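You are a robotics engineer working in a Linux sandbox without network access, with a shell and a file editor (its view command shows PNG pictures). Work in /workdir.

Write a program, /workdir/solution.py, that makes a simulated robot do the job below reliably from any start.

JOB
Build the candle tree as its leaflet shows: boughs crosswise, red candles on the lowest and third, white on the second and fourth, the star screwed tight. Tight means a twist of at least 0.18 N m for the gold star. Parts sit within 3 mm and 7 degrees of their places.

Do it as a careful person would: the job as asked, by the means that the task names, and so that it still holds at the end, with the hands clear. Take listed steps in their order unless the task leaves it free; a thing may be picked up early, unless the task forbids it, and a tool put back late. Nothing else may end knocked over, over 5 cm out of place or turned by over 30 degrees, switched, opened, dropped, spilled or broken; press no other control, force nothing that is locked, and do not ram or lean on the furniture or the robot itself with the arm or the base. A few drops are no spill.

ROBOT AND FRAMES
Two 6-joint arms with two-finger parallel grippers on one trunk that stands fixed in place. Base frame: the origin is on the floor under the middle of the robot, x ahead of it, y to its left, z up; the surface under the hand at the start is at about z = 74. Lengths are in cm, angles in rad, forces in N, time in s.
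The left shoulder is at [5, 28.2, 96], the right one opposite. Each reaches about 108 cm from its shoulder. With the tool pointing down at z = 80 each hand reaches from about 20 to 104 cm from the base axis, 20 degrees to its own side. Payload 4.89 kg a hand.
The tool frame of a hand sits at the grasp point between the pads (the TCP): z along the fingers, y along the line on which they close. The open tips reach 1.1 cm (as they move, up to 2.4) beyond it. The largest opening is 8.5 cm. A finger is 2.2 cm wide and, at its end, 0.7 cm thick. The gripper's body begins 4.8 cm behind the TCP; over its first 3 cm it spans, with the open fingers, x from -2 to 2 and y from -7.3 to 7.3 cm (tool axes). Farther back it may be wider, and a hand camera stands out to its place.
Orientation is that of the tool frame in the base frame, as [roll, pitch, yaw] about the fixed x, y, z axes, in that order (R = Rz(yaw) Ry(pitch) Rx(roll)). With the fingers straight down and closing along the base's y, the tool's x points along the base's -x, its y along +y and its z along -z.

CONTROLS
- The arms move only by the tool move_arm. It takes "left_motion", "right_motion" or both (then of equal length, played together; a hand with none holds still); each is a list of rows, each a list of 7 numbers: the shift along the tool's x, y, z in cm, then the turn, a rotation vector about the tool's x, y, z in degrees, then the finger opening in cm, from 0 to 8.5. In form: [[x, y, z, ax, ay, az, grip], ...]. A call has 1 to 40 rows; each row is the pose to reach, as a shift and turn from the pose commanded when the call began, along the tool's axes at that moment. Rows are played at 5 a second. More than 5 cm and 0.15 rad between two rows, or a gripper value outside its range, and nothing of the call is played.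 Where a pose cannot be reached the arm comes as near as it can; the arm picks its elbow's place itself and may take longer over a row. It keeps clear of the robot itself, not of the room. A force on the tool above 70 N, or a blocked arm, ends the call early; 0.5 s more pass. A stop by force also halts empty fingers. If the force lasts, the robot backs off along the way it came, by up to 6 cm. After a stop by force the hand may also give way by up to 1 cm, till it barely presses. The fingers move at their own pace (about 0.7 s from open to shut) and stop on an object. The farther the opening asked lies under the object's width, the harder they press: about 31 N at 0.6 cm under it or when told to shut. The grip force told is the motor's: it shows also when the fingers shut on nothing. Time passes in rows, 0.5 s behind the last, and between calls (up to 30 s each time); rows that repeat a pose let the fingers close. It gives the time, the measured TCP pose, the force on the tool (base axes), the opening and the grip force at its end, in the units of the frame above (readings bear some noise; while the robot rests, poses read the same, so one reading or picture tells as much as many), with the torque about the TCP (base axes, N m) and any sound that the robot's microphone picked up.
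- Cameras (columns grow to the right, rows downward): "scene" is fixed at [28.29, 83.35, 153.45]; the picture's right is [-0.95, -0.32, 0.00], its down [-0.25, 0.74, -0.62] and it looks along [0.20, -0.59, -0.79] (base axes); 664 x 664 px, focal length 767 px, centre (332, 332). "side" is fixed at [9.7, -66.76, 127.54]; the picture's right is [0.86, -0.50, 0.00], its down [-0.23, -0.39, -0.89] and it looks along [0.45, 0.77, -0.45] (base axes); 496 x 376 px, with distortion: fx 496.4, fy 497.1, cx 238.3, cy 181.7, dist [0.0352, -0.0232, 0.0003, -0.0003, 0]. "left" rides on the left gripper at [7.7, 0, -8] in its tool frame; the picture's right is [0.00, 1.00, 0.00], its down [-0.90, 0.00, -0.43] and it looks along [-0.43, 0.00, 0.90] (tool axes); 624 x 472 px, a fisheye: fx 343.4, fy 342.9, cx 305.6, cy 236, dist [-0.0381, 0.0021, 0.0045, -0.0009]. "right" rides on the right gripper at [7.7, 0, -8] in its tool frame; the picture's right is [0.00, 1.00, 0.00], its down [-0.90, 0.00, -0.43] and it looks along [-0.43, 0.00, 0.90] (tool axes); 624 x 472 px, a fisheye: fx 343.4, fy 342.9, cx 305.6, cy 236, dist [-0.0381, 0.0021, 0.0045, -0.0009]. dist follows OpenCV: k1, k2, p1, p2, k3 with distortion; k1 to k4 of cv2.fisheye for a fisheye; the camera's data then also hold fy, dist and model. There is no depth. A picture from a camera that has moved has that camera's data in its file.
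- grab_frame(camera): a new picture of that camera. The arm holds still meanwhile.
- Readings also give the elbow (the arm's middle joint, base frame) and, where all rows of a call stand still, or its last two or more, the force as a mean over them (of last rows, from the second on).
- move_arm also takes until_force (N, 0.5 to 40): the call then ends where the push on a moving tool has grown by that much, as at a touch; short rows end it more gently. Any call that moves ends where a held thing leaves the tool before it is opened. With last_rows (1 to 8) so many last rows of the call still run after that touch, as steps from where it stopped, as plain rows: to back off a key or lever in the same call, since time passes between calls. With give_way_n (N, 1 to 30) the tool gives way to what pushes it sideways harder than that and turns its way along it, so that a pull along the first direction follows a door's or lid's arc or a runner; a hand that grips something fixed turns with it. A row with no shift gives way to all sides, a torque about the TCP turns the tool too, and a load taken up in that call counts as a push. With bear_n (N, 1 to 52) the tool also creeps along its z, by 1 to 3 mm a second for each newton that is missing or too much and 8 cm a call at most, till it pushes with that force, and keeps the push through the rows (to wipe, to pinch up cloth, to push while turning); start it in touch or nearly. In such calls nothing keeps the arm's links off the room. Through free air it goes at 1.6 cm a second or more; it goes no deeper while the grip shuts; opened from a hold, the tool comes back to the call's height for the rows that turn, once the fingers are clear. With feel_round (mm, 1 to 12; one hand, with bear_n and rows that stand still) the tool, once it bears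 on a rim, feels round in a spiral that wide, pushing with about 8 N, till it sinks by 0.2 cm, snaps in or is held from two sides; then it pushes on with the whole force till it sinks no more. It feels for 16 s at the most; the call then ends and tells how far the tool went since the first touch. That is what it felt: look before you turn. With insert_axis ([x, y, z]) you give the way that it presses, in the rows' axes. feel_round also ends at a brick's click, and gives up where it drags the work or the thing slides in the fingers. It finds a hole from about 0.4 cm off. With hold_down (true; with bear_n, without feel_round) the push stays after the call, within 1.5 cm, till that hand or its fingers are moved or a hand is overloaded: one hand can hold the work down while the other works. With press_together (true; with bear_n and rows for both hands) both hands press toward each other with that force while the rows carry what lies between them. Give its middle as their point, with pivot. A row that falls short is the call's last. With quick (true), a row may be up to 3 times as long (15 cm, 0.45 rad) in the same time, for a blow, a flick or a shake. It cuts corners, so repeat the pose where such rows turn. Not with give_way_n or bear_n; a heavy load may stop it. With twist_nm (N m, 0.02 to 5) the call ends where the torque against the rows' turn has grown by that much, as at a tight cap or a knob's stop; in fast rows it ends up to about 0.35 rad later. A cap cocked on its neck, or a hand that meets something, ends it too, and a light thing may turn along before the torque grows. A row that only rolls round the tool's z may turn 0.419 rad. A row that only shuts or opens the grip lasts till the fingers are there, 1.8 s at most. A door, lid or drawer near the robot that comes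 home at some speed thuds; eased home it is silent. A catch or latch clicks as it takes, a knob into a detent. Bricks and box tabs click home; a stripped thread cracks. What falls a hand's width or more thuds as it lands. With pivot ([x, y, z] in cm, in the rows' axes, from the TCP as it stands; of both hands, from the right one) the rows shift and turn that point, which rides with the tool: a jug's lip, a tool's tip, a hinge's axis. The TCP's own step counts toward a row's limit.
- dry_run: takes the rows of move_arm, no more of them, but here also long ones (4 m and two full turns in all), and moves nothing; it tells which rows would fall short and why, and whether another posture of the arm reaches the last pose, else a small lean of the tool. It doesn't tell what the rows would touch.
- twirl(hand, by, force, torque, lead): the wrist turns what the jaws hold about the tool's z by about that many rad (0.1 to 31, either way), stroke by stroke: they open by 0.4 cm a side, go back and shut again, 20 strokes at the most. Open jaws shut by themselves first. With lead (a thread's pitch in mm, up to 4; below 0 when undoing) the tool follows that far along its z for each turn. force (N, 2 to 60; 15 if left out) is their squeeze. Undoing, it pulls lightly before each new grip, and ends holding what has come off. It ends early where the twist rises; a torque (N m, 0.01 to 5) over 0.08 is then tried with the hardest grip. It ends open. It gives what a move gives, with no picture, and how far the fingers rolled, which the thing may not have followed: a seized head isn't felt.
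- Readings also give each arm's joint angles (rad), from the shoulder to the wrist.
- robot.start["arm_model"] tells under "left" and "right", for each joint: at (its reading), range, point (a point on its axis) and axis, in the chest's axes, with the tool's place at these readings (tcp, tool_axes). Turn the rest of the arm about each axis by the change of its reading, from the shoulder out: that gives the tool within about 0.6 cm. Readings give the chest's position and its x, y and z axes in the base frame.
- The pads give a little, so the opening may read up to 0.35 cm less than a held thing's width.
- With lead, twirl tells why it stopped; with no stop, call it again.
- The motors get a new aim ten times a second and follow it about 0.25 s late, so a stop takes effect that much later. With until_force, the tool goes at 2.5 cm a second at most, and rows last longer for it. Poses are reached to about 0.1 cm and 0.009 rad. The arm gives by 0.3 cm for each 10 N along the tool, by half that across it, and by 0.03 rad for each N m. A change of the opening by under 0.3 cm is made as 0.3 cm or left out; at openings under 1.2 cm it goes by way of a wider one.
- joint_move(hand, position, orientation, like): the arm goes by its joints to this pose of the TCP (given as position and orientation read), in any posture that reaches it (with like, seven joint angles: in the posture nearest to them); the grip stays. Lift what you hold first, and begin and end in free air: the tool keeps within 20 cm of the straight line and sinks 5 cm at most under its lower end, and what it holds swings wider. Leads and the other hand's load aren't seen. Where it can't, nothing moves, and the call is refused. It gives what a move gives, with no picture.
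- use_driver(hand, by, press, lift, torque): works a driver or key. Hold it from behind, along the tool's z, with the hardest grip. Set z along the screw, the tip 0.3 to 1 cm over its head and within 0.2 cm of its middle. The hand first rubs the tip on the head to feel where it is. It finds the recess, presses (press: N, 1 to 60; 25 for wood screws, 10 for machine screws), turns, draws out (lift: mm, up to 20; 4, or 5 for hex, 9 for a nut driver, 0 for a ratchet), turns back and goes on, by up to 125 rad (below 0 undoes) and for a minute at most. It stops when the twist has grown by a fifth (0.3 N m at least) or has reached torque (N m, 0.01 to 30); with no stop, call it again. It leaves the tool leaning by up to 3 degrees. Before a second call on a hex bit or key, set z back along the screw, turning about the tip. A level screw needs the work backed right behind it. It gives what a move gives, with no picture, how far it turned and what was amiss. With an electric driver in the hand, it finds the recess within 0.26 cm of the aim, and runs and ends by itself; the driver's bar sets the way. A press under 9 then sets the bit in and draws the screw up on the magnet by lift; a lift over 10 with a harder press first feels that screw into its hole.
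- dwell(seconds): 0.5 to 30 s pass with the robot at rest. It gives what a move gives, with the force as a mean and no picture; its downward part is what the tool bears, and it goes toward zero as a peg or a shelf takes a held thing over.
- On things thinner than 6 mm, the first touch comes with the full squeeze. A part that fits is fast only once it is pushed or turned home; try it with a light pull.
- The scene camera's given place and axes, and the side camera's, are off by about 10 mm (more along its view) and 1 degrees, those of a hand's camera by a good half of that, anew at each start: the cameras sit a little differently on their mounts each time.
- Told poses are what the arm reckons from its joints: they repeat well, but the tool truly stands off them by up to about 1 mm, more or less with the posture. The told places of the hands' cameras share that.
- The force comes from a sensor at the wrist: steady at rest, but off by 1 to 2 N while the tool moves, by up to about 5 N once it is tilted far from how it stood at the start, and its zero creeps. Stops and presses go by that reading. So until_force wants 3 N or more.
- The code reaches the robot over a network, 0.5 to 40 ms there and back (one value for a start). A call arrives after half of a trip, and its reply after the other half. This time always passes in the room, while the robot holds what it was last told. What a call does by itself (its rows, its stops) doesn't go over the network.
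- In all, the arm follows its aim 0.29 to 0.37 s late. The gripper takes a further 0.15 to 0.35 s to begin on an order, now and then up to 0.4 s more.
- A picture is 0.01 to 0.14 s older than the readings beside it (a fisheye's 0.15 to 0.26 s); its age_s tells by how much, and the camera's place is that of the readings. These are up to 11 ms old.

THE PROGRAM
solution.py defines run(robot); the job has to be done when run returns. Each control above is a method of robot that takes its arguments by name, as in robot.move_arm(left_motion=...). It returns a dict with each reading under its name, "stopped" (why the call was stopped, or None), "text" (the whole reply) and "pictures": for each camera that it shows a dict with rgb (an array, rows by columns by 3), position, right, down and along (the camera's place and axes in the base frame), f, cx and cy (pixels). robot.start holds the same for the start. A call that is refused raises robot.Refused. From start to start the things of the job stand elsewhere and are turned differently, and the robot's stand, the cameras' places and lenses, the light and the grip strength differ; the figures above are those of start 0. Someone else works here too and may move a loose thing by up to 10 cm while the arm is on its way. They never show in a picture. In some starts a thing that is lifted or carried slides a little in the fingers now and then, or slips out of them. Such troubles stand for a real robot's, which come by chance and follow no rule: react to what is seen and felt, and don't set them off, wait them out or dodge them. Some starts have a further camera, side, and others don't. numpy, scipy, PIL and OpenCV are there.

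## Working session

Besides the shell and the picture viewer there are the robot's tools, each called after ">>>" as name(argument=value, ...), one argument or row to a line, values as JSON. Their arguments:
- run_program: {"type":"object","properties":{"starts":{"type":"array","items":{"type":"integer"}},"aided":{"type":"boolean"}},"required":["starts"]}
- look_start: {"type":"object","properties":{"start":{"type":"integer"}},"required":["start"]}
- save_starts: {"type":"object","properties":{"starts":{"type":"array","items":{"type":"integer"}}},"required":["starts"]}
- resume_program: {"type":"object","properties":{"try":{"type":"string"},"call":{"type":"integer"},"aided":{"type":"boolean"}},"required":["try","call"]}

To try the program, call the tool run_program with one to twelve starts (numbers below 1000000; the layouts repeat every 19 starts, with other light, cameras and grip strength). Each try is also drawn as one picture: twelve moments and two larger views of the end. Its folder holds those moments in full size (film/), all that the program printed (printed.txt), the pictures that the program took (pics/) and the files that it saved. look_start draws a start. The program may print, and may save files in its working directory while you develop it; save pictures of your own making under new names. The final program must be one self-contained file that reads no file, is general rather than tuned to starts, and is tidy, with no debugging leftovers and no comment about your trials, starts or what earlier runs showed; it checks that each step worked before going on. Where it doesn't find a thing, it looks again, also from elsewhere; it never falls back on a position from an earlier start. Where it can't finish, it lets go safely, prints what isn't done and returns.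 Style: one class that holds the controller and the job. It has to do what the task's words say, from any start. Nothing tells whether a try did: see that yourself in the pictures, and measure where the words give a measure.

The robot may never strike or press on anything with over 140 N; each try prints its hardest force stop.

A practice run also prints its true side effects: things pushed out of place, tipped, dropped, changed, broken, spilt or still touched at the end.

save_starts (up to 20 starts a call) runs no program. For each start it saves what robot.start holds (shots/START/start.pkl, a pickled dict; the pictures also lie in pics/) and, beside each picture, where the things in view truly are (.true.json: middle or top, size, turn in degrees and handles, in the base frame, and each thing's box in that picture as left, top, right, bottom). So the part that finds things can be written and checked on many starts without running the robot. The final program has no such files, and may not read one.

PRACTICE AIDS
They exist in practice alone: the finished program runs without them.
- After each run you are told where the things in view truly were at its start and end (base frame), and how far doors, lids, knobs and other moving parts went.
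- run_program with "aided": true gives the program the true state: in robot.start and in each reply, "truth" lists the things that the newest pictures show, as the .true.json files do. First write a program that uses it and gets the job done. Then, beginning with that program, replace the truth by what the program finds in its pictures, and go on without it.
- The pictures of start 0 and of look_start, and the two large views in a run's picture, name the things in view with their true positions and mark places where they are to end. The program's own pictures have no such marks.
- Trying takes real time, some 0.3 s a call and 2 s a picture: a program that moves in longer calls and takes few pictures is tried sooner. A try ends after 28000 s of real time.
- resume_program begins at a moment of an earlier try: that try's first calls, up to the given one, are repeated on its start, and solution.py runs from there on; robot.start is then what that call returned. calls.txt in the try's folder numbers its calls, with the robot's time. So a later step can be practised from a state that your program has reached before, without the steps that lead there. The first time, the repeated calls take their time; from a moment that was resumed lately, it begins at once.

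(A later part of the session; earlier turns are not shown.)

>>> run_program(
  starts=[118,119,120,121,122,123,124,125,126,127],
)

```text
start 118: the program ran to its end; ended at 1565 s after 887 calls; force stops 0; side effects: none; picture: runs/065_start118/film.png
truly, at the start (base frame, cm): red tree stand middle [55.8, 18.0, 85.5], turned -95.0 degrees; longest green bough middle [64.6, 55.3, 74.6], turned -3.0 degrees; red candle middle [55.0, 5.9, 77.3], turned 69.0 degrees; red candle middle [57.7, 0.1, 77.3], turned 69.0 degrees; wooden bead middle [38.6, 4.6, 75.2], turned -167.0 degrees; long green bough middle [43.8, 63.3, 74.6], turned 5.0 degrees; white candle middle [51.9, -2.5, 77.3], turned 69.0 degrees; white candle middle [54.5, -8.3, 77.3], turned 69.0 degrees; wooden bead middle [59.2, -14.9, 75.2], turned -31.0 degrees; middle green bough middle [57.2, 36.4, 74.6], turned 79.0 degrees; red candle middle [50.3, -6.7, 77.3], turned 69.0 degrees; red candle middle [59.2, 4.3, 77.3], turned 69.0 degrees; wooden bead middle [49.0, 35.0, 75.2], turned -145.0 degrees; short green bough middle [64.6, 41.0, 74.6], turned 98.0 degrees; white candle middle [53.4, 1.7, 77.3], turned 69.0 degrees; white candle middle [56.1, -4.1, 77.3], turned 69.0 degrees
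truly, at the end (base frame, cm): red tree stand middle [54.8, 20.4, 85.5], turned -94.0 degrees; longest green bough middle [54.9, 20.5, 77.8], turned -3.0 degrees; red candle middle [43.5, 21.1, 80.2], turned 168.0 degrees; red candle middle [47.5, 21.1, 87.6], turned 84.0 degrees; wooden bead middle [54.9, 20.4, 90.7], turned -52.0 degrees; long green bough middle [54.9, 20.4, 81.5], turned -94.0 degrees; white candle middle [55.5, 29.8, 83.9], turned 114.0 degrees; white candle middle [54.4, 15.0, 91.3], turned 130.0 degrees; wooden bead middle [54.9, 20.4, 94.4], turned 56.0 degrees; middle green bough middle [54.9, 20.5, 85.2], turned 175.0 degrees; red candle middle [62.3, 19.8, 87.6], turned 111.0 degrees; red candle middle [66.3, 19.8, 80.2], turned 82.0 degrees; wooden bead middle [54.9, 20.5, 79.6], turned 1.0 degrees; short green bough middle [54.9, 20.4, 88.9], turned -95.0 degrees; white candle middle [54.3, 11.1, 83.9], turned 83.0 degrees; white candle middle [55.3, 25.8, 91.3], turned 129.0 degrees
Trying again: the 22 cm bough slipped out of the fingers.
Trying again: the bead is not where it was.
Trying again: the 18 cm bough slipped out of the fingers.
The candle tree is built and its star is tight.

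start 119: the program ran to its end; ended at 1310 s after 792 calls; force stops 0; side effects: none; picture: runs/065_start119/film.png
truly, at the start (base frame, cm): red tree stand middle [45.3, 25.1, 85.5], turned 123.0 degrees; longest green bough middle [38.7, 49.8, 74.6], turned 1.0 degrees; red candle middle [48.9, 2.3, 77.3], turned 92.0 degrees; red candle middle [53.6, -2.0, 77.3], turned 92.0 degrees; wooden bead middle [32.8, 12.2, 75.2], turned -166.0 degrees; long green bough middle [44.5, 61.7, 74.6], turned -5.0 degrees; white candle middle [49.3, -6.7, 77.3], turned 92.0 degrees; white candle middle [53.9, -11.0, 77.3], turned 92.0 degrees; wooden bead middle [30.3, -18.5, 75.2], turned 61.0 degrees; middle green bough middle [39.9, 43.7, 74.6], turned 9.0 degrees; red candle middle [49.4, -11.2, 77.3], turned 92.0 degrees; red candle middle [53.4, 2.5, 77.3], turned 92.0 degrees; wooden bead middle [49.4, -23.4, 75.2], turned -108.0 degrees; short green bough middle [38.8, 55.1, 74.6], turned -5.0 degrees; white candle middle [49.1, -2.2, 77.3], turned 92.0 degrees; white candle middle [53.7, -6.5, 77.3], turned 92.0 degrees
truly, at the end (base frame, cm): red tree stand middle [45.3, 25.1, 85.5], turned 123.0 degrees; longest green bough middle [45.3, 25.1, 77.8], turned -56.0 degrees; red candle middle [41.2, 31.3, 87.6], turned 124.0 degrees; red candle middle [49.4, 18.9, 87.6], turned 79.0 degrees; wooden bead middle [45.3, 25.1, 83.3], turned -117.0 degrees; long green bough middle [45.3, 25.1, 81.5], turned -147.0 degrees; white candle middle [40.8, 22.2, 91.3], turned 168.0 degrees; white candle middle [37.4, 19.9, 83.9], turned 78.0 degrees; wooden bead middle [45.3, 25.1, 94.4], turned -164.0 degrees; middle green bough middle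 [45.3, 25.1, 85.2], turned -57.0 degrees; red candle middle [51.7, 15.8, 80.2], turned 81.0 degrees; red candle middle [38.9, 34.6, 80.2], turned 170.0 degrees; wooden bead middle [45.4, 25.2, 90.7], turned -58.0 degrees; short green bough middle [45.3, 25.1, 88.9], turned -147.0 degrees; white candle middle [49.9, 28.0, 91.3], turned 95.0 degrees; white candle middle [53.2, 30.3, 83.9], turned 125.0 degrees
The candle tree is built and its star is tight.

start 120: the program ran to its end; ended at 1468 s after 864 calls; force stops 0; side effects: none; picture: runs/065_start120/film.png
truly, at the start (base frame, cm): red tree stand middle [42.1, 16.9, 85.5], turned 85.0 degrees; longest green bough middle [38.0, 48.8, 74.6], turned -3.0 degrees; red candle middle [47.8, 1.9, 77.3], turned 93.0 degrees; red candle middle [52.5, -2.4, 77.3], turned 93.0 degrees; wooden bead middle [32.1, 30.1, 75.2], turned 103.0 degrees; long green bough middle [35.2, 61.6, 74.6], turned 0.0 degrees; white candle middle [48.3, -7.1, 77.3], turned 93.0 degrees; white candle middle [53.0, -11.4, 77.3], turned 93.0 degrees; wooden bead middle [31.0, -3.9, 75.2], turned 135.0 degrees; middle green bough middle [46.1, 40.3, 74.6], turned 4.0 degrees; red candle middle [48.5, -11.6, 77.3], turned 93.0 degrees; red candle middle [52.3, 2.1, 77.3], turned 93.0 degrees; wooden bead middle [37.2, -16.5, 75.2], turned -39.0 degrees; short green bough middle [41.8, 55.7, 74.6], turned -10.0 degrees; white candle middle [48.0, -2.6, 77.3], turned 93.0 degrees; white candle middle [52.7, -6.9, 77.3], turned 93.0 degrees
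truly, at the end (base frame, cm): red tree stand middle [42.1, 16.9, 85.5], turned 85.0 degrees; longest green bough middle [42.2, 16.9, 77.8], turned 84.0 degrees; red candle middle [43.3, 28.3, 80.2], turned 103.0 degrees; red candle middle [43.0, 24.2, 87.6], turned 73.0 degrees; wooden bead middle [42.1, 16.9, 83.3], turned -96.0 degrees; long green bough middle [42.1, 16.9, 81.5], turned 174.0 degrees; white candle middle [51.4, 15.9, 83.9], turned 85.0 degrees; white candle middle [36.8, 17.4, 91.3], turned 129.0 degrees; wooden bead middle [42.1, 16.9, 87.0], turned -179.0 degrees; middle green bough middle [42.2, 16.9, 85.2], turned 84.0 degrees; red candle middle [41.3, 9.5, 87.6], turned 133.0 degrees; red candle middle [41.1, 5.6, 80.2], turned 130.0 degrees; wooden bead middle [42.1, 16.9, 94.4], turned -121.0 degrees; short green bough middle [42.2, 16.8, 88.9], turned 174.0 degrees; white candle middle [32.8, 17.9, 83.9], turned -140.0 degrees; white candle middle [47.5, 16.3, 91.3], turned 117.0 degrees
Trying again: the bead is not where it was.
Trying again: the 22 cm bough slipped out of the fingers.
The candle tree is built and its star is tight.

start 121: the program ran to its end; ended at 1351 s after 773 calls; force stops 0; side effects: none; picture: runs/065_start121/film.png
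truly, at the start (base frame, cm): red tree stand middle [45.1, 16.5, 85.5], turned -88.0 degrees; longest green bough middle [46.5, 46.0, 74.6], turned 10.0 degrees; red candle middle [54.9, -4.7, 77.3], turned 88.0 degrees; red candle middle [59.3, -9.3, 77.3], turned 88.0 degrees; wooden bead middle [53.6, -25.3, 75.2], turned 105.0 degrees; long green bough middle [52.8, 53.8, 74.6], turned 5.0 degrees; white candle middle [54.7, -13.7, 77.3], turned 88.0 degrees; white candle middle [59.0, -18.3, 77.3], turned 88.0 degrees; wooden bead middle [43.0, 3.8, 75.2], turned 45.0 degrees; middle green bough middle [46.0, 38.3, 74.6], turned -3.0 degrees; red candle middle [54.5, -18.2, 77.3], turned 88.0 degrees; red candle middle [59.4, -4.8, 77.3], turned 88.0 degrees; wooden bead middle [40.7, -7.8, 75.2], turned 97.0 degrees; short green bough middle [36.4, 29.8, 74.6], turned -149.0 degrees; white candle middle [54.8, -9.2, 77.3], turned 88.0 degrees; white candle middle [59.2, -13.8, 77.3], turned 88.0 degrees
truly, at the end (base frame, cm): red tree stand middle [45.1, 16.5, 85.5], turned -88.0 degrees; longest green bough middle [45.1, 16.5, 77.8], turned 92.0 degrees; red candle middle [44.7, 27.9, 80.2], turned 47.0 degrees; red candle middle [44.8, 23.8, 87.6], turned 3.0 degrees; wooden bead middle [45.0, 16.4, 94.4], turned 44.0 degrees; long green bough middle [45.1, 16.4, 81.5], turned -178.0 degrees; white candle middle [39.7, 16.3, 91.3], turned 136.0 degrees; white candle middle [35.7, 16.1, 83.9], turned -44.0 degrees; wooden bead middle [45.1, 16.5, 83.3], turned 152.0 degrees; middle green bough middle [45.1, 16.4, 85.2], turned 92.0 degrees; red candle middle [45.5, 5.1, 80.2], turned 136.0 degrees; red candle middle [45.4, 9.0, 87.6], turned 30.0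 degrees; wooden bead middle [45.1, 16.5, 87.0], turned 99.0 degrees; short green bough middle [45.1, 16.4, 88.9], turned 2.0 degrees; white candle middle [50.5, 16.6, 91.3], turned 59.0 degrees; white candle middle [54.5, 16.8, 83.9], turned -43.0 degrees
The candle tree is built and its star is tight.

start 122: the program ran to its end; ended at 1467 s after 835 calls; force stops 0; side effects: none; picture: runs/065_start122/film.png
truly, at the start (base frame, cm): red tree stand middle [52.6, 24.0, 85.5], turned -152.0 degrees; longest green bough middle [45.6, 44.0, 74.6], turned 1.0 degrees; red candle middle [49.2, -4.1, 77.3], turned 106.0 degrees; red candle middle [54.7, -7.2, 77.3], turned 106.0 degrees; wooden bead middle [40.0, 15.8, 75.2], turned 144.0 degrees; long green bough middle [48.2, 57.3, 74.6], turned 3.0 degrees; white candle middle [51.6, -12.7, 77.3], turned 106.0 degrees; white candle middle [57.2, -15.8, 77.3], turned 106.0 degrees; wooden bead middle [56.9, 5.6, 75.2], turned -178.0 degrees; middle green bough middle [37.7, 37.0, 74.6], turned 6.0 degrees; red candle middle [52.9, -17.1, 77.3], turned 106.0 degrees; red candle middle [53.5, -2.8, 77.3], turned 106.0 degrees; wooden bead middle [32.5, -22.1, 75.2], turned 153.0 degrees; short green bough middle [45.8, 50.2, 74.6], turned -11.0 degrees; white candle middle [50.4, -8.4, 77.3], turned 106.0 degrees; white candle middle [56.0, -11.5, 77.3], turned 106.0 degrees
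truly, at the end (base frame, cm): red tree stand middle [52.6, 24.0, 85.5], turned -152.0 degrees; longest green bough middle [52.6, 24.0, 77.8], turned 117.0 degrees; red candle middle [49.2, 30.5, 87.6], turned 88.0 degrees; red candle middle [56.0, 17.4, 87.6], turned 118.0 degrees; wooden bead middle [52.7, 23.9, 79.6], turned 127.0 degrees; long green bough middle [52.6, 23.9, 81.5], turned 27.0 degrees; white candle middle [44.3, 19.6, 83.9], turned 43.0 degrees; white candle middle [47.9, 21.5, 91.3], turned 161.0 degrees; wooden bead middle [52.7, 24.0, 83.3], turned 0.0 degrees; middle green bough middle [52.6, 24.0, 85.2], turned -63.0 degrees; red candle middle [57.9, 13.8, 80.2], turned 163.0 degrees; red candle middle [47.4, 34.1, 80.2], turned 163.0 degrees; wooden bead middle [52.6, 24.0, 87.0], turned -122.0 degrees; short green bough middle [52.7, 24.0, 88.9], turned -153.0 degrees; white candle middle [61.0, 28.3, 83.9], turned 73.0 degrees; white candle middle [57.5, 26.5, 91.3], turned 103.0 degrees
Trying again: the bead is not where it was.
Trying again: the 22 cm bough is not where it was.
The candle tree is built and its star is tight.

start 123: the program ran to its end; ended at 1355 s after 826 calls; force stops 0; side effects: none; picture: runs/065_start123/film.png
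truly, at the start (base frame, cm): red tree stand middle [61.2, 23.1, 85.5], turned 152.0 degrees; longest green bough middle [55.6, 44.9, 74.6], turned 2.0 degrees; red candle middle [59.4, -3.1, 77.3], turned 63.0 degrees; red candle middle [61.3, -9.2, 77.3], turned 63.0 degrees; wooden bead middle [44.3, 2.0, 75.2], turned -176.0 degrees; long green bough middle [63.0, 56.1, 74.6], turned 3.0 degrees; white candle middle [55.3, -11.1, 77.3], turned 63.0 degrees; white candle middle [57.2, -17.2, 77.3], turned 63.0 degrees; wooden bead middle [48.5, 12.5, 75.2], turned -58.0 degrees; middle green bough middle [49.0, 37.0, 74.6], turned -11.0 degrees; red candle middle [53.2, -15.1, 77.3], turned 63.0 degrees; red candle middle [63.4, -5.1, 77.3], turned 63.0 degrees; wooden bead middle [51.5, -27.0, 75.2], turned -158.0 degrees; short green bough middle [57.1, 50.7, 74.6], turned -1.0 degrees; white candle middle [57.3, -7.1, 77.3], turned 63.0 degrees; white candle middle [59.3, -13.2, 77.3], turned 63.0 degrees
truly, at the end (base frame, cm): red tree stand middle [61.2, 23.1, 85.5], turned 152.0 degrees; longest green bough middle [61.1, 23.1, 77.8], turned -28.0 degrees; red candle middle [51.1, 28.6, 80.2], turned 108.0 degrees; red candle middle [54.6, 26.7, 87.6], turned 93.0 degrees; wooden bead middle [61.2, 23.2, 90.7], turned -116.0 degrees; long green bough middle [61.2, 23.1, 81.5], turned -119.0 degrees; white candle middle [63.8, 27.8, 91.3], turned 106.0 degrees; white candle middle [56.7, 14.9, 83.9], turned 62.0 degrees; wooden bead middle [61.2, 23.2, 83.3], turned -50.0 degrees; middle green bough middle [61.1, 23.1, 85.2], turned -29.0 degrees; red candle middle [67.6, 19.5, 87.6], turned 61.0 degrees; red candle middle [71.1, 17.7, 80.2],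 turned 62.0 degrees; wooden bead middle [61.2, 23.1, 94.4], turned -55.0 degrees; short green bough middle [61.2, 23.1, 88.9], turned 61.0 degrees; white candle middle [58.5, 18.4, 91.3], turned 66.0 degrees; white candle middle [65.8, 31.4, 83.9], turned 18.0 degrees
Trying again: the 22 cm bough slipped out of the fingers.
Trying again: the star slipped out of the fingers.
The candle tree is built and its star is tight.

start 124: the program ran to its end; ended at 1489 s after 834 calls; force stops 0; side effects: none; picture: runs/065_start124/film.png
truly, at the start (base frame, cm): red tree stand middle [38.8, 27.1, 85.5], turned 178.0 degrees; longest green bough middle [57.3, 54.7, 74.6], turned -4.0 degrees; red candle middle [51.6, 2.9, 77.3], turned 73.0 degrees; red candle middle [54.6, -2.7, 77.3], turned 73.0 degrees; wooden bead middle [49.8, 23.3, 75.2], turned -102.0 degrees; long green bough middle [42.6, 67.3, 74.6], turned 2.0 degrees; white candle middle [49.0, -5.7, 77.3], turned 73.0 degrees; white candle middle [52.0, -11.3, 77.3], turned 73.0 degrees; wooden bead middle [39.7, 15.1, 75.2], turned 147.0 degrees; middle green bough middle [38.8, 41.7, 74.6], turned 24.0 degrees; red candle middle [47.7, -10.0, 77.3], turned 73.0 degrees; red candle middle [55.9, 1.6, 77.3], turned 73.0 degrees; wooden bead middle [61.2, -17.7, 75.2], turned 5.0 degrees; short green bough middle [48.1, 62.2, 74.6], turned -1.0 degrees; white candle middle [50.3, -1.4, 77.3], turned 73.0 degrees; white candle middle [53.3, -7.0, 77.3], turned 73.0 degrees
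truly, at the end (base frame, cm): red tree stand middle [38.8, 27.0, 85.5], turned 178.0 degrees; longest green bough middle [38.8, 27.0, 77.8], turned 178.0 degrees; red candle middle [50.2, 26.6, 80.2], turned 131.0 degrees; red candle middle [31.4, 27.4, 87.6], turned 117.0 degrees; wooden bead middle [38.8, 27.1, 90.7], turned -76.0 degrees; long green bough middle [38.8, 27.0, 81.5], turned 88.0 degrees; white candle middle [39.1, 32.5, 91.3], turned 131.0 degrees; white candle middle [38.6, 21.7, 91.3], turned 164.0 degrees; wooden bead middle [38.8, 27.0, 79.6], turned -157.0 degrees; middle green bough middle [38.8, 27.0, 85.2], turned -3.0 degrees; red candle middle [46.2, 26.7, 87.6], turned 85.0 degrees; red candle middle [27.5, 27.5, 80.2], turned -49.0 degrees; wooden bead middle [38.8, 27.0, 87.0], turned -179.0 degrees; short green bough middle [38.8, 27.1, 88.9], turned -93.0 degrees; white candle middle [39.3, 36.4, 83.9], turned 85.0 degrees; white candle middle [38.4, 17.6, 83.9], turned 41.0 degrees
The candle tree is built and its star is tight.

start 125: the program ran to its end; ended at 1396 s after 820 calls; force stops 0; side effects: none; picture: runs/065_start125/film.png
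truly, at the start (base frame, cm): red tree stand middle [63.8, 12.4, 85.5], turned 167.0 degrees; longest green bough middle [60.9, 49.9, 74.6], turned 2.0 degrees; red candle middle [63.2, 0.8, 77.3], turned 90.0 degrees; red candle middle [67.7, -3.7, 77.3], turned 90.0 degrees; wooden bead middle [51.4, 25.3, 75.2], turned 94.0 degrees; long green bough middle [57.6, 61.0, 74.6], turned -1.0 degrees; white candle middle [63.2, -8.2, 77.3], turned 90.0 degrees; white candle middle [67.7, -12.7, 77.3], turned 90.0 degrees; wooden bead middle [51.9, -3.2, 75.2], turned 141.0 degrees; middle green bough middle [54.9, 44.2, 74.6], turned -2.0 degrees; red candle middle [63.2, -12.7, 77.3], turned 90.0 degrees; red candle middle [67.7, 0.8, 77.3], turned 90.0 degrees; wooden bead middle [40.9, 9.5, 75.2], turned 104.0 degrees; short green bough middle [50.5, 55.8, 74.6], turned 1.0 degrees; white candle middle [63.2, -3.7, 77.3], turned 90.0 degrees; white candle middle [67.7, -8.2, 77.3], turned 90.0 degrees
truly, at the end (base frame, cm): red tree stand middle [61.5, 13.3, 85.5], turned 165.0 degrees; longest green bough middle [61.5, 13.3, 77.8], turned -105.0 degrees; red candle middle [64.5, 24.3, 80.2], turned 75.0 degrees; red candle middle [59.6, 6.1, 87.6], turned 166.0 degrees; wooden bead middle [61.5, 13.3, 79.6], turned 63.0 degrees; long green bough middle [61.5, 13.3, 81.5], turned 165.0 degrees; white candle middle [70.6, 10.9, 83.9], turned 120.0 degrees; white candle middle [56.3, 14.7, 91.3], turned 164.0 degrees; wooden bead middle [61.5, 13.3, 87.0], turned 139.0 degrees; middle green bough middle [61.5, 13.3, 85.2], turned 75.0 degrees; red candle middle [63.4, 20.5, 87.6], turned 121.0 degrees; red candle middle [58.4, 2.3, 80.2], turned 119.0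 degrees; wooden bead middle [61.5, 13.3, 90.7], turned 91.0 degrees; short green bough middle [61.5, 13.3, 88.9], turned 164.0 degrees; white candle middle [52.4, 15.7, 83.9], turned -150.0 degrees; white candle middle [66.7, 11.8, 91.3], turned 105.0 degrees
The candle tree is built and its star is tight.

start 126: the program ran to its end; ended at 1331 s after 771 calls; force stops 0; side effects: none; picture: runs/065_start126/film.png
truly, at the start (base frame, cm): red tree stand middle [51.6, 13.7, 85.5], turned 58.0 degrees; longest green bough middle [57.3, 44.6, 74.6], turned 174.0 degrees; red candle middle [57.1, -12.8, 77.3], turned 93.0 degrees; red candle middle [61.8, -17.1, 77.3], turned 93.0 degrees; wooden bead middle [50.2, -12.8, 75.2], turned -9.0 degrees; long green bough middle [52.8, 51.5, 74.6], turned -4.0 degrees; white candle middle [57.6, -21.8, 77.3], turned 93.0 degrees; white candle middle [62.3, -26.1, 77.3], turned 93.0 degrees; wooden bead middle [62.2, 1.2, 75.2], turned -20.0 degrees; middle green bough middle [50.1, 32.9, 74.6], turned -38.0 degrees; red candle middle [57.8, -26.3, 77.3], turned 93.0 degrees; red candle middle [61.6, -12.6, 77.3], turned 93.0 degrees; wooden bead middle [49.6, 1.1, 75.2], turned 38.0 degrees; short green bough middle [64.8, 28.1, 74.6], turned -90.0 degrees; white candle middle [57.3, -17.3, 77.3], turned 93.0 degrees; white candle middle [62.1, -21.6, 77.3], turned 93.0 degrees
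truly, at the end (base frame, cm): red tree stand middle [51.6, 13.7, 85.5], turned 58.0 degrees; longest green bough middle [51.6, 13.7, 77.8], turned -123.0 degrees; red candle middle [57.8, 23.3, 80.2], turned 60.0 degrees; red candle middle [47.5, 7.4, 87.6], turned 47.0 degrees; wooden bead middle [51.5, 13.7, 90.7], turned 3.0 degrees; long green bough middle [51.6, 13.7, 81.5], turned 147.0 degrees; white candle middle [47.1, 16.7, 91.3], turned 92.0 degrees; white candle middle [43.8, 18.8, 83.9], turned 149.0 degrees; wooden bead middle [51.6, 13.7, 83.3], turned 21.0 degrees; middle green bough middle [51.6, 13.7, 85.2], turned 57.0 degrees; red candle middle [45.4, 4.1, 80.2], turned 103.0 degrees; red candle middle [55.7, 19.8, 87.6], turned 117.0 degrees; wooden bead middle [51.6, 13.7, 79.6], turned -99.0 degrees; short green bough middle [51.6, 13.7, 88.9], turned -34.0 degrees; white candle middle [59.4, 8.5, 83.9], turned 148.0 degrees; white candle middle [56.1, 10.7, 91.3], turned 104.0 degrees
The candle tree is built and its star is tight.

start 127: the program ran to its end; ended at 1362 s after 777 calls; force stops 0; side effects: none; picture: runs/065_start127/film.png
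truly, at the start (base frame, cm): red tree stand middle [56.6, 2.4, 85.5], turned -180.0 degrees; longest green bough middle [52.1, 40.1, 74.6], turned -2.0 degrees; red candle middle [50.6, -13.5, 77.3], turned 88.0 degrees; red candle middle [54.9, -18.2, 77.3], turned 88.0 degrees; wooden bead middle [46.5, -7.1, 75.2], turned -73.0 degrees; long green bough middle [47.7, 52.0, 74.6], turned 3.0 degrees; white candle middle [50.3, -22.5, 77.3], turned 88.0 degrees; white candle middle [54.7, -27.2, 77.3], turned 88.0 degrees; wooden bead middle [45.3, -1.0, 75.2], turned -158.0 degrees; middle green bough middle [43.8, 28.3, 74.6], turned -27.0 degrees; red candle middle [50.2, -27.0, 77.3], turned 88.0 degrees; red candle middle [55.1, -13.7, 77.3], turned 88.0 degrees; wooden bead middle [39.3, 4.3, 75.2], turned 44.0 degrees; short green bough middle [47.3, 46.8, 74.6], turned 1.0 degrees; white candle middle [50.4, -18.0, 77.3], turned 88.0 degrees; white candle middle [54.8, -22.7, 77.3], turned 88.0 degrees
truly, at the end (base frame, cm): red tree stand middle [56.6, 2.4, 85.5], turned -180.0 degrees; longest green bough middle [56.6, 2.4, 77.8], turned -90.0 degrees; red candle middle [56.7, -8.9, 80.2], turned 44.0 degrees; red candle middle [56.6, 9.9, 87.6], turned 0.0 degrees; wooden bead middle [56.6, 2.4, 83.3], turned -90.0 degrees; long green bough middle [56.6, 2.4, 81.5], turned 180.0 degrees; white candle middle [62.0, 2.4, 91.3], turned 58.0 degrees; white candle middle [66.0, 2.3, 83.9], turned -47.0 degrees; wooden bead middle [56.6, 2.4, 79.6], turned -135.0 degrees; middle green bough middle [56.6, 2.4, 85.2], turned 90.0 degrees; red candle middle [56.7, -5.0, 87.6], turned 88.0 degrees; red candle middle [56.5, 13.8, 80.2], turned 44.0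 degrees; wooden bead middle [56.6, 2.4, 87.0], turned 27.0 degrees; short green bough middle [56.5, 2.4, 88.9], turned 180.0 degrees; white candle middle [47.2, 2.5, 83.9], turned -47.0 degrees; white candle middle [51.1, 2.5, 91.3], turned 86.0 degrees
Trying again: the bead is not where it was.
The candle tree is built and its star is tight.
```

```bash
cd /workdir; cp solution.py dev/final_065.py; ls runs/065_start118 runs/065_start118/film; ls runs/065_start118/pics | tail -4; tail -40 runs/065_start118/calls.txt | cut -c1-220
```

```text
runs/065_start118:
calls.txt
film
film.png
pics
printed.txt
solution.py

runs/065_start118/film:
00_0s.png
01_39s.png
02_95s.png
03_172s.png
04_243s.png
05_353s.png
06_547s.png
07_763s.png
08_941s.png
09_1100s.png
10_1351s.png
11_1565s.png
942_left.json
942_left.png
945_left.json
945_left.png
848 1508.3 s move_arm
849 1510.2 s move_arm
850 1511.2 s move_arm
851 1512.1 s move_arm
852 1514.2 s move_arm
853 1515.4 s move_arm
854 1517.5 s move_arm
855 1518.4 s move_arm
856 1519.3 s move_arm
857 1521.5 s move_arm
858 1522.5 s move_arm
859 1524.6 s move_arm
860 1525.6 s move_arm
861 1526.5 s move_arm
862 1528.6 s move_arm
863 1529.7 s move_arm
864 1532.0 s move_arm
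865 1534.1 s move_arm
866 1538.7 s move_arm
867 1539.8 s dwell
868 1539.8 s grab_frame
869 1541.4 s move_arm
870 1542.4 s dwell
871 1542.5 s grab_frame
872 1544.2 s move_arm
873 1545.3 s dwell
874 1545.3 s grab_frame
875 1546.9 s move_arm
876 1547.9 s dwell
877 1548.0 s grab_frame
878 1549.8 s move_arm
879 1550.8 s dwell
880 1550.8 s grab_frame
881 1552.6 s move_arm
882 1553.7 s dwell
883 1553.7 s grab_frame
884 1555.3 s move_arm
885 1556.3 s dwell
886 1556.4 s grab_frame
887 1564.8 s move_arm
```

```bash
cd /workdir; python - <<'E'
import cv2,glob,numpy as np,json
S={118:(54.8,20.4),119:(45.3,25.1),120:(42.1,16.9),121:(45.1,16.5),122:(52.6,24.0),123:(61.2,23.1),124:(38.8,27.0),125:(61.5,13.3),126:(51.6,13.7),127:(56.6,2.4)}
P=np.array([28.29,83.35,153.45]);R=np.array([[-0.95,-0.32,0],[-0.25,0.74,-0.62],[0.2,-0.59,-0.79]])
T=[]
for s,(x,y) in S.items():
    im=cv2.imread(sorted(glob.glob(f'runs/065_start{s}/film/11_*.png'))[0]); k=im.shape[0]/664
    c=R@(np.array([x,y,88])-P); u,v=(332+767*c[:2]/c[2])*k; h=22*767/c[2]*k
    M=np.array([[160/h,0,160-u*160/h],[0,160/h,160-v*160/h]])
    t=cv2.warpAffine(im,M,(320,320),flags=cv2.INTER_CUBIC); cv2.putText(t,str(s),(5,22),0,0.7,(0,255,255),2); T.append(t)
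cv2.imwrite('/tmp/ends.png',np.vstack([np.hstack(T[:5]),np.hstack(T[5:])]))
E
cmp solution.py runs/065_start118/solution.py && echo same; grep -n -i "start [0-9]\|trial\|earlier run\|debug\|TODO" solution.py; grep -c "^class " solution.py; grep -n "print(" solution.py
```

```text
same
1
1910:                print(f"Trying again: {setback}.")
1949:            print("The candle tree is built and its star is tight.")
1951:            print(f"The job is not done: {setback}.")
1953:                print("Not on the tree:", ", ".join(part.name for part in self.loose))
1959:                    print(f"The {hand} hand is not clear of the work: {setback}.")
```

View /tmp/ends.png

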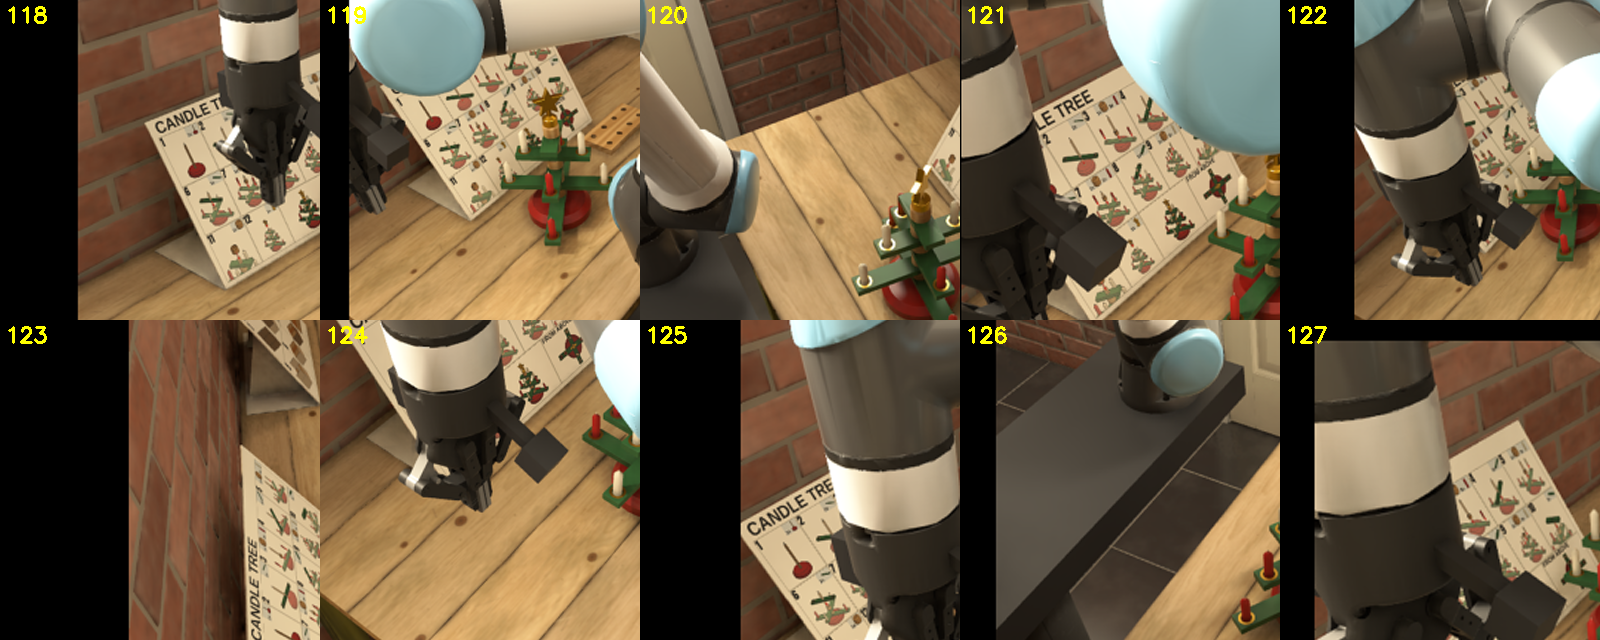

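```bash
cd /workdir; python - <<'E'
import cv2,glob,numpy as np,json
T=[]
for s in range(118,128):
    im=cv2.imread(sorted(glob.glob(f'runs/065_start{s}/film/11_*.png'))[0])
    b,g,r=cv2.split(im.astype(np.float32)); m=((g>1.15*r)&(g>1.4*b)).astype(np.float32)
    v,u=np.unravel_index(cv2.GaussianBlur(m,(0,0),25).argmax(),m.shape); v-=15; h=im.shape[0]*0.19
    M=np.array([[160/h,0,160-u*160/h],[0,160/h,160-v*160/h]])
    t=cv2.warpAffine(im,M,(320,320),flags=cv2.INTER_CUBIC); cv2.putText(t,str(s),(5,22),0,0.7,(0,255,255),2); T.append(t)
U=[]
for s in range(118,128):
    f=sorted(glob.glob(f'runs/065_start{s}/pics/*.png'),key=lambda p:int(p.split('/')[-1].split('_')[0]))
    f=[p for p in f if 'left' in p or 'right' in p][-3]
    im=cv2.imread(f)
    b,g,r=cv2.split(im.astype(np.float32)); m=((g>1.1*r)&(g>1.3*b)).astype(np.float32)
    v,u=np.unravel_index(cv2.GaussianBlur(m,(0,0),40).argmax(),m.shape); h=130
    M=np.array([[160/h,0,160-u*160/h],[0,160/h,160-v*160/h]])
    t=cv2.warpAffine(im,M,(320,320),flags=cv2.INTER_CUBIC); cv2.putText(t,str(s),(5,22),0,0.7,(0,255,255),2); U.append(t)
cv2.imwrite('/tmp/ends.png',np.vstack([np.hstack(T[:5]),np.hstack(U[:5]),np.hstack(T[5:]),np.hstack(U[5:])]))
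E
```

```text
(no output)
```

View /tmp/ends.png

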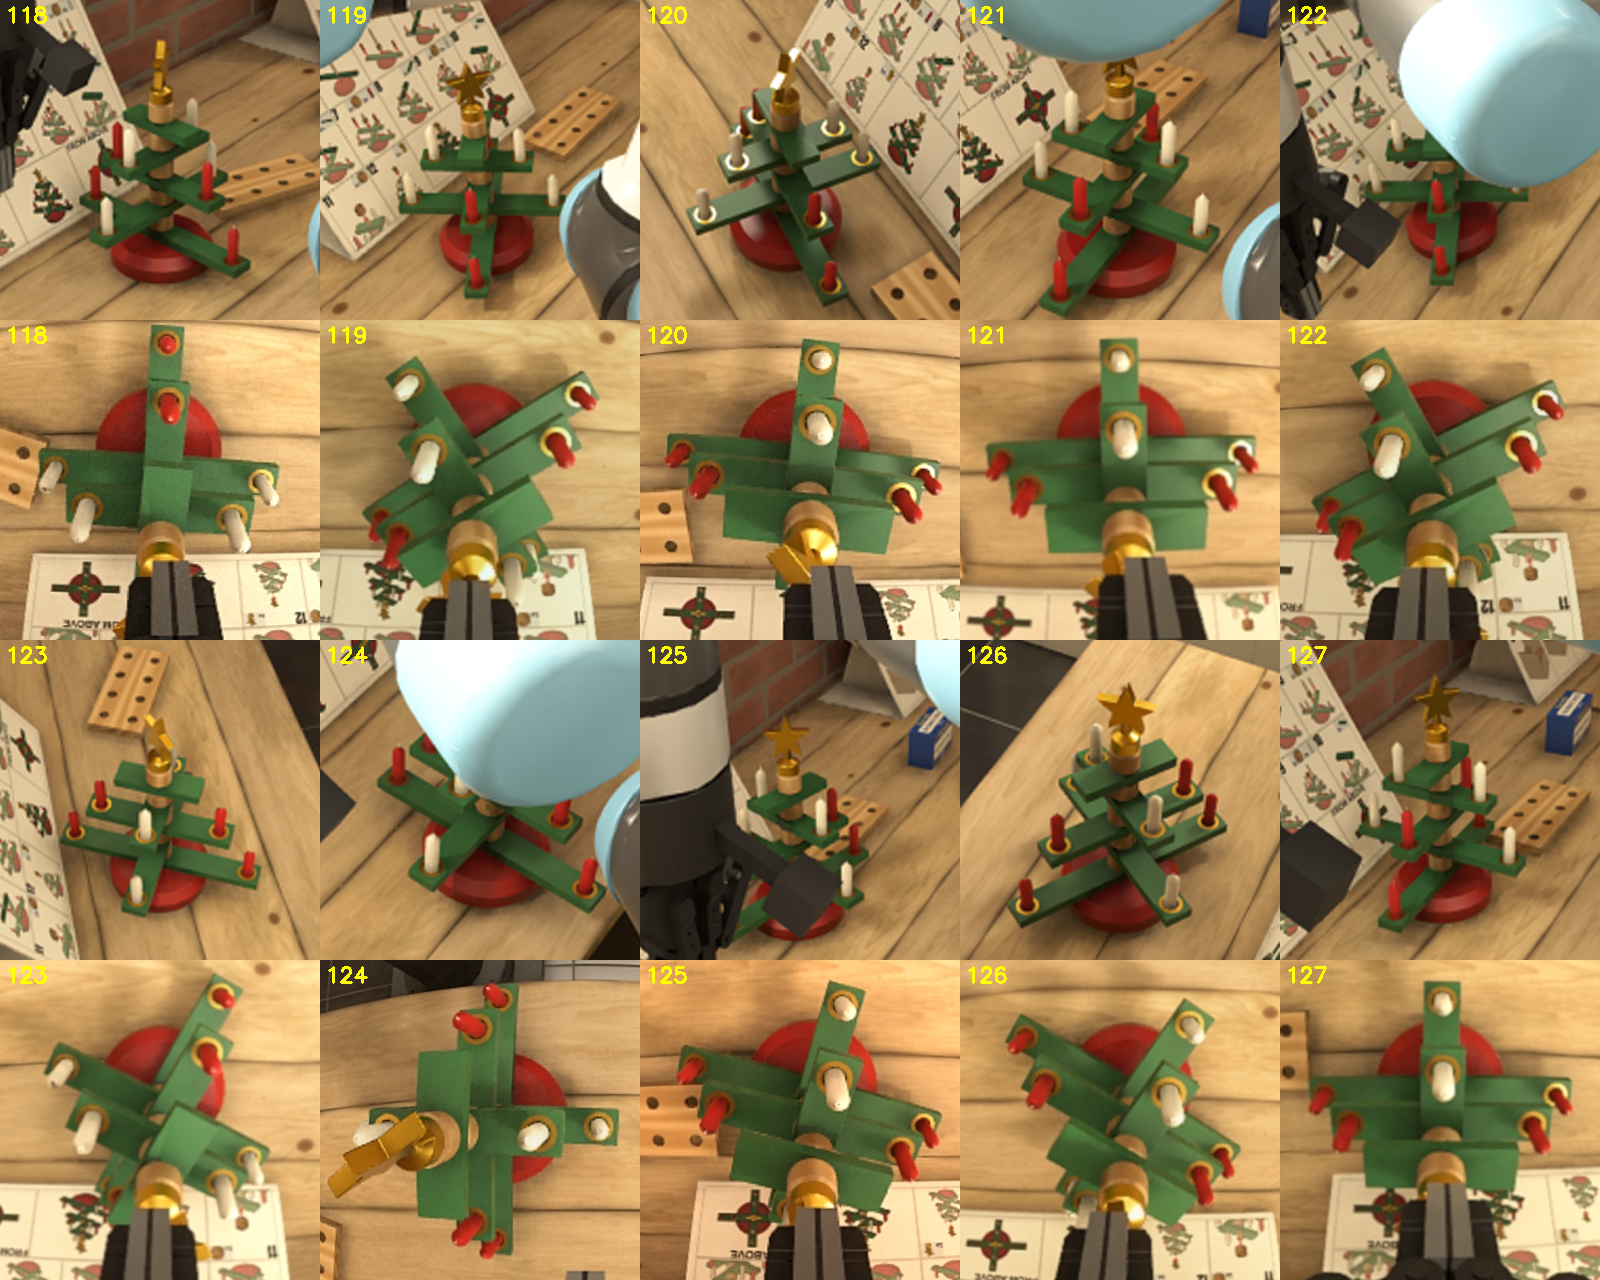

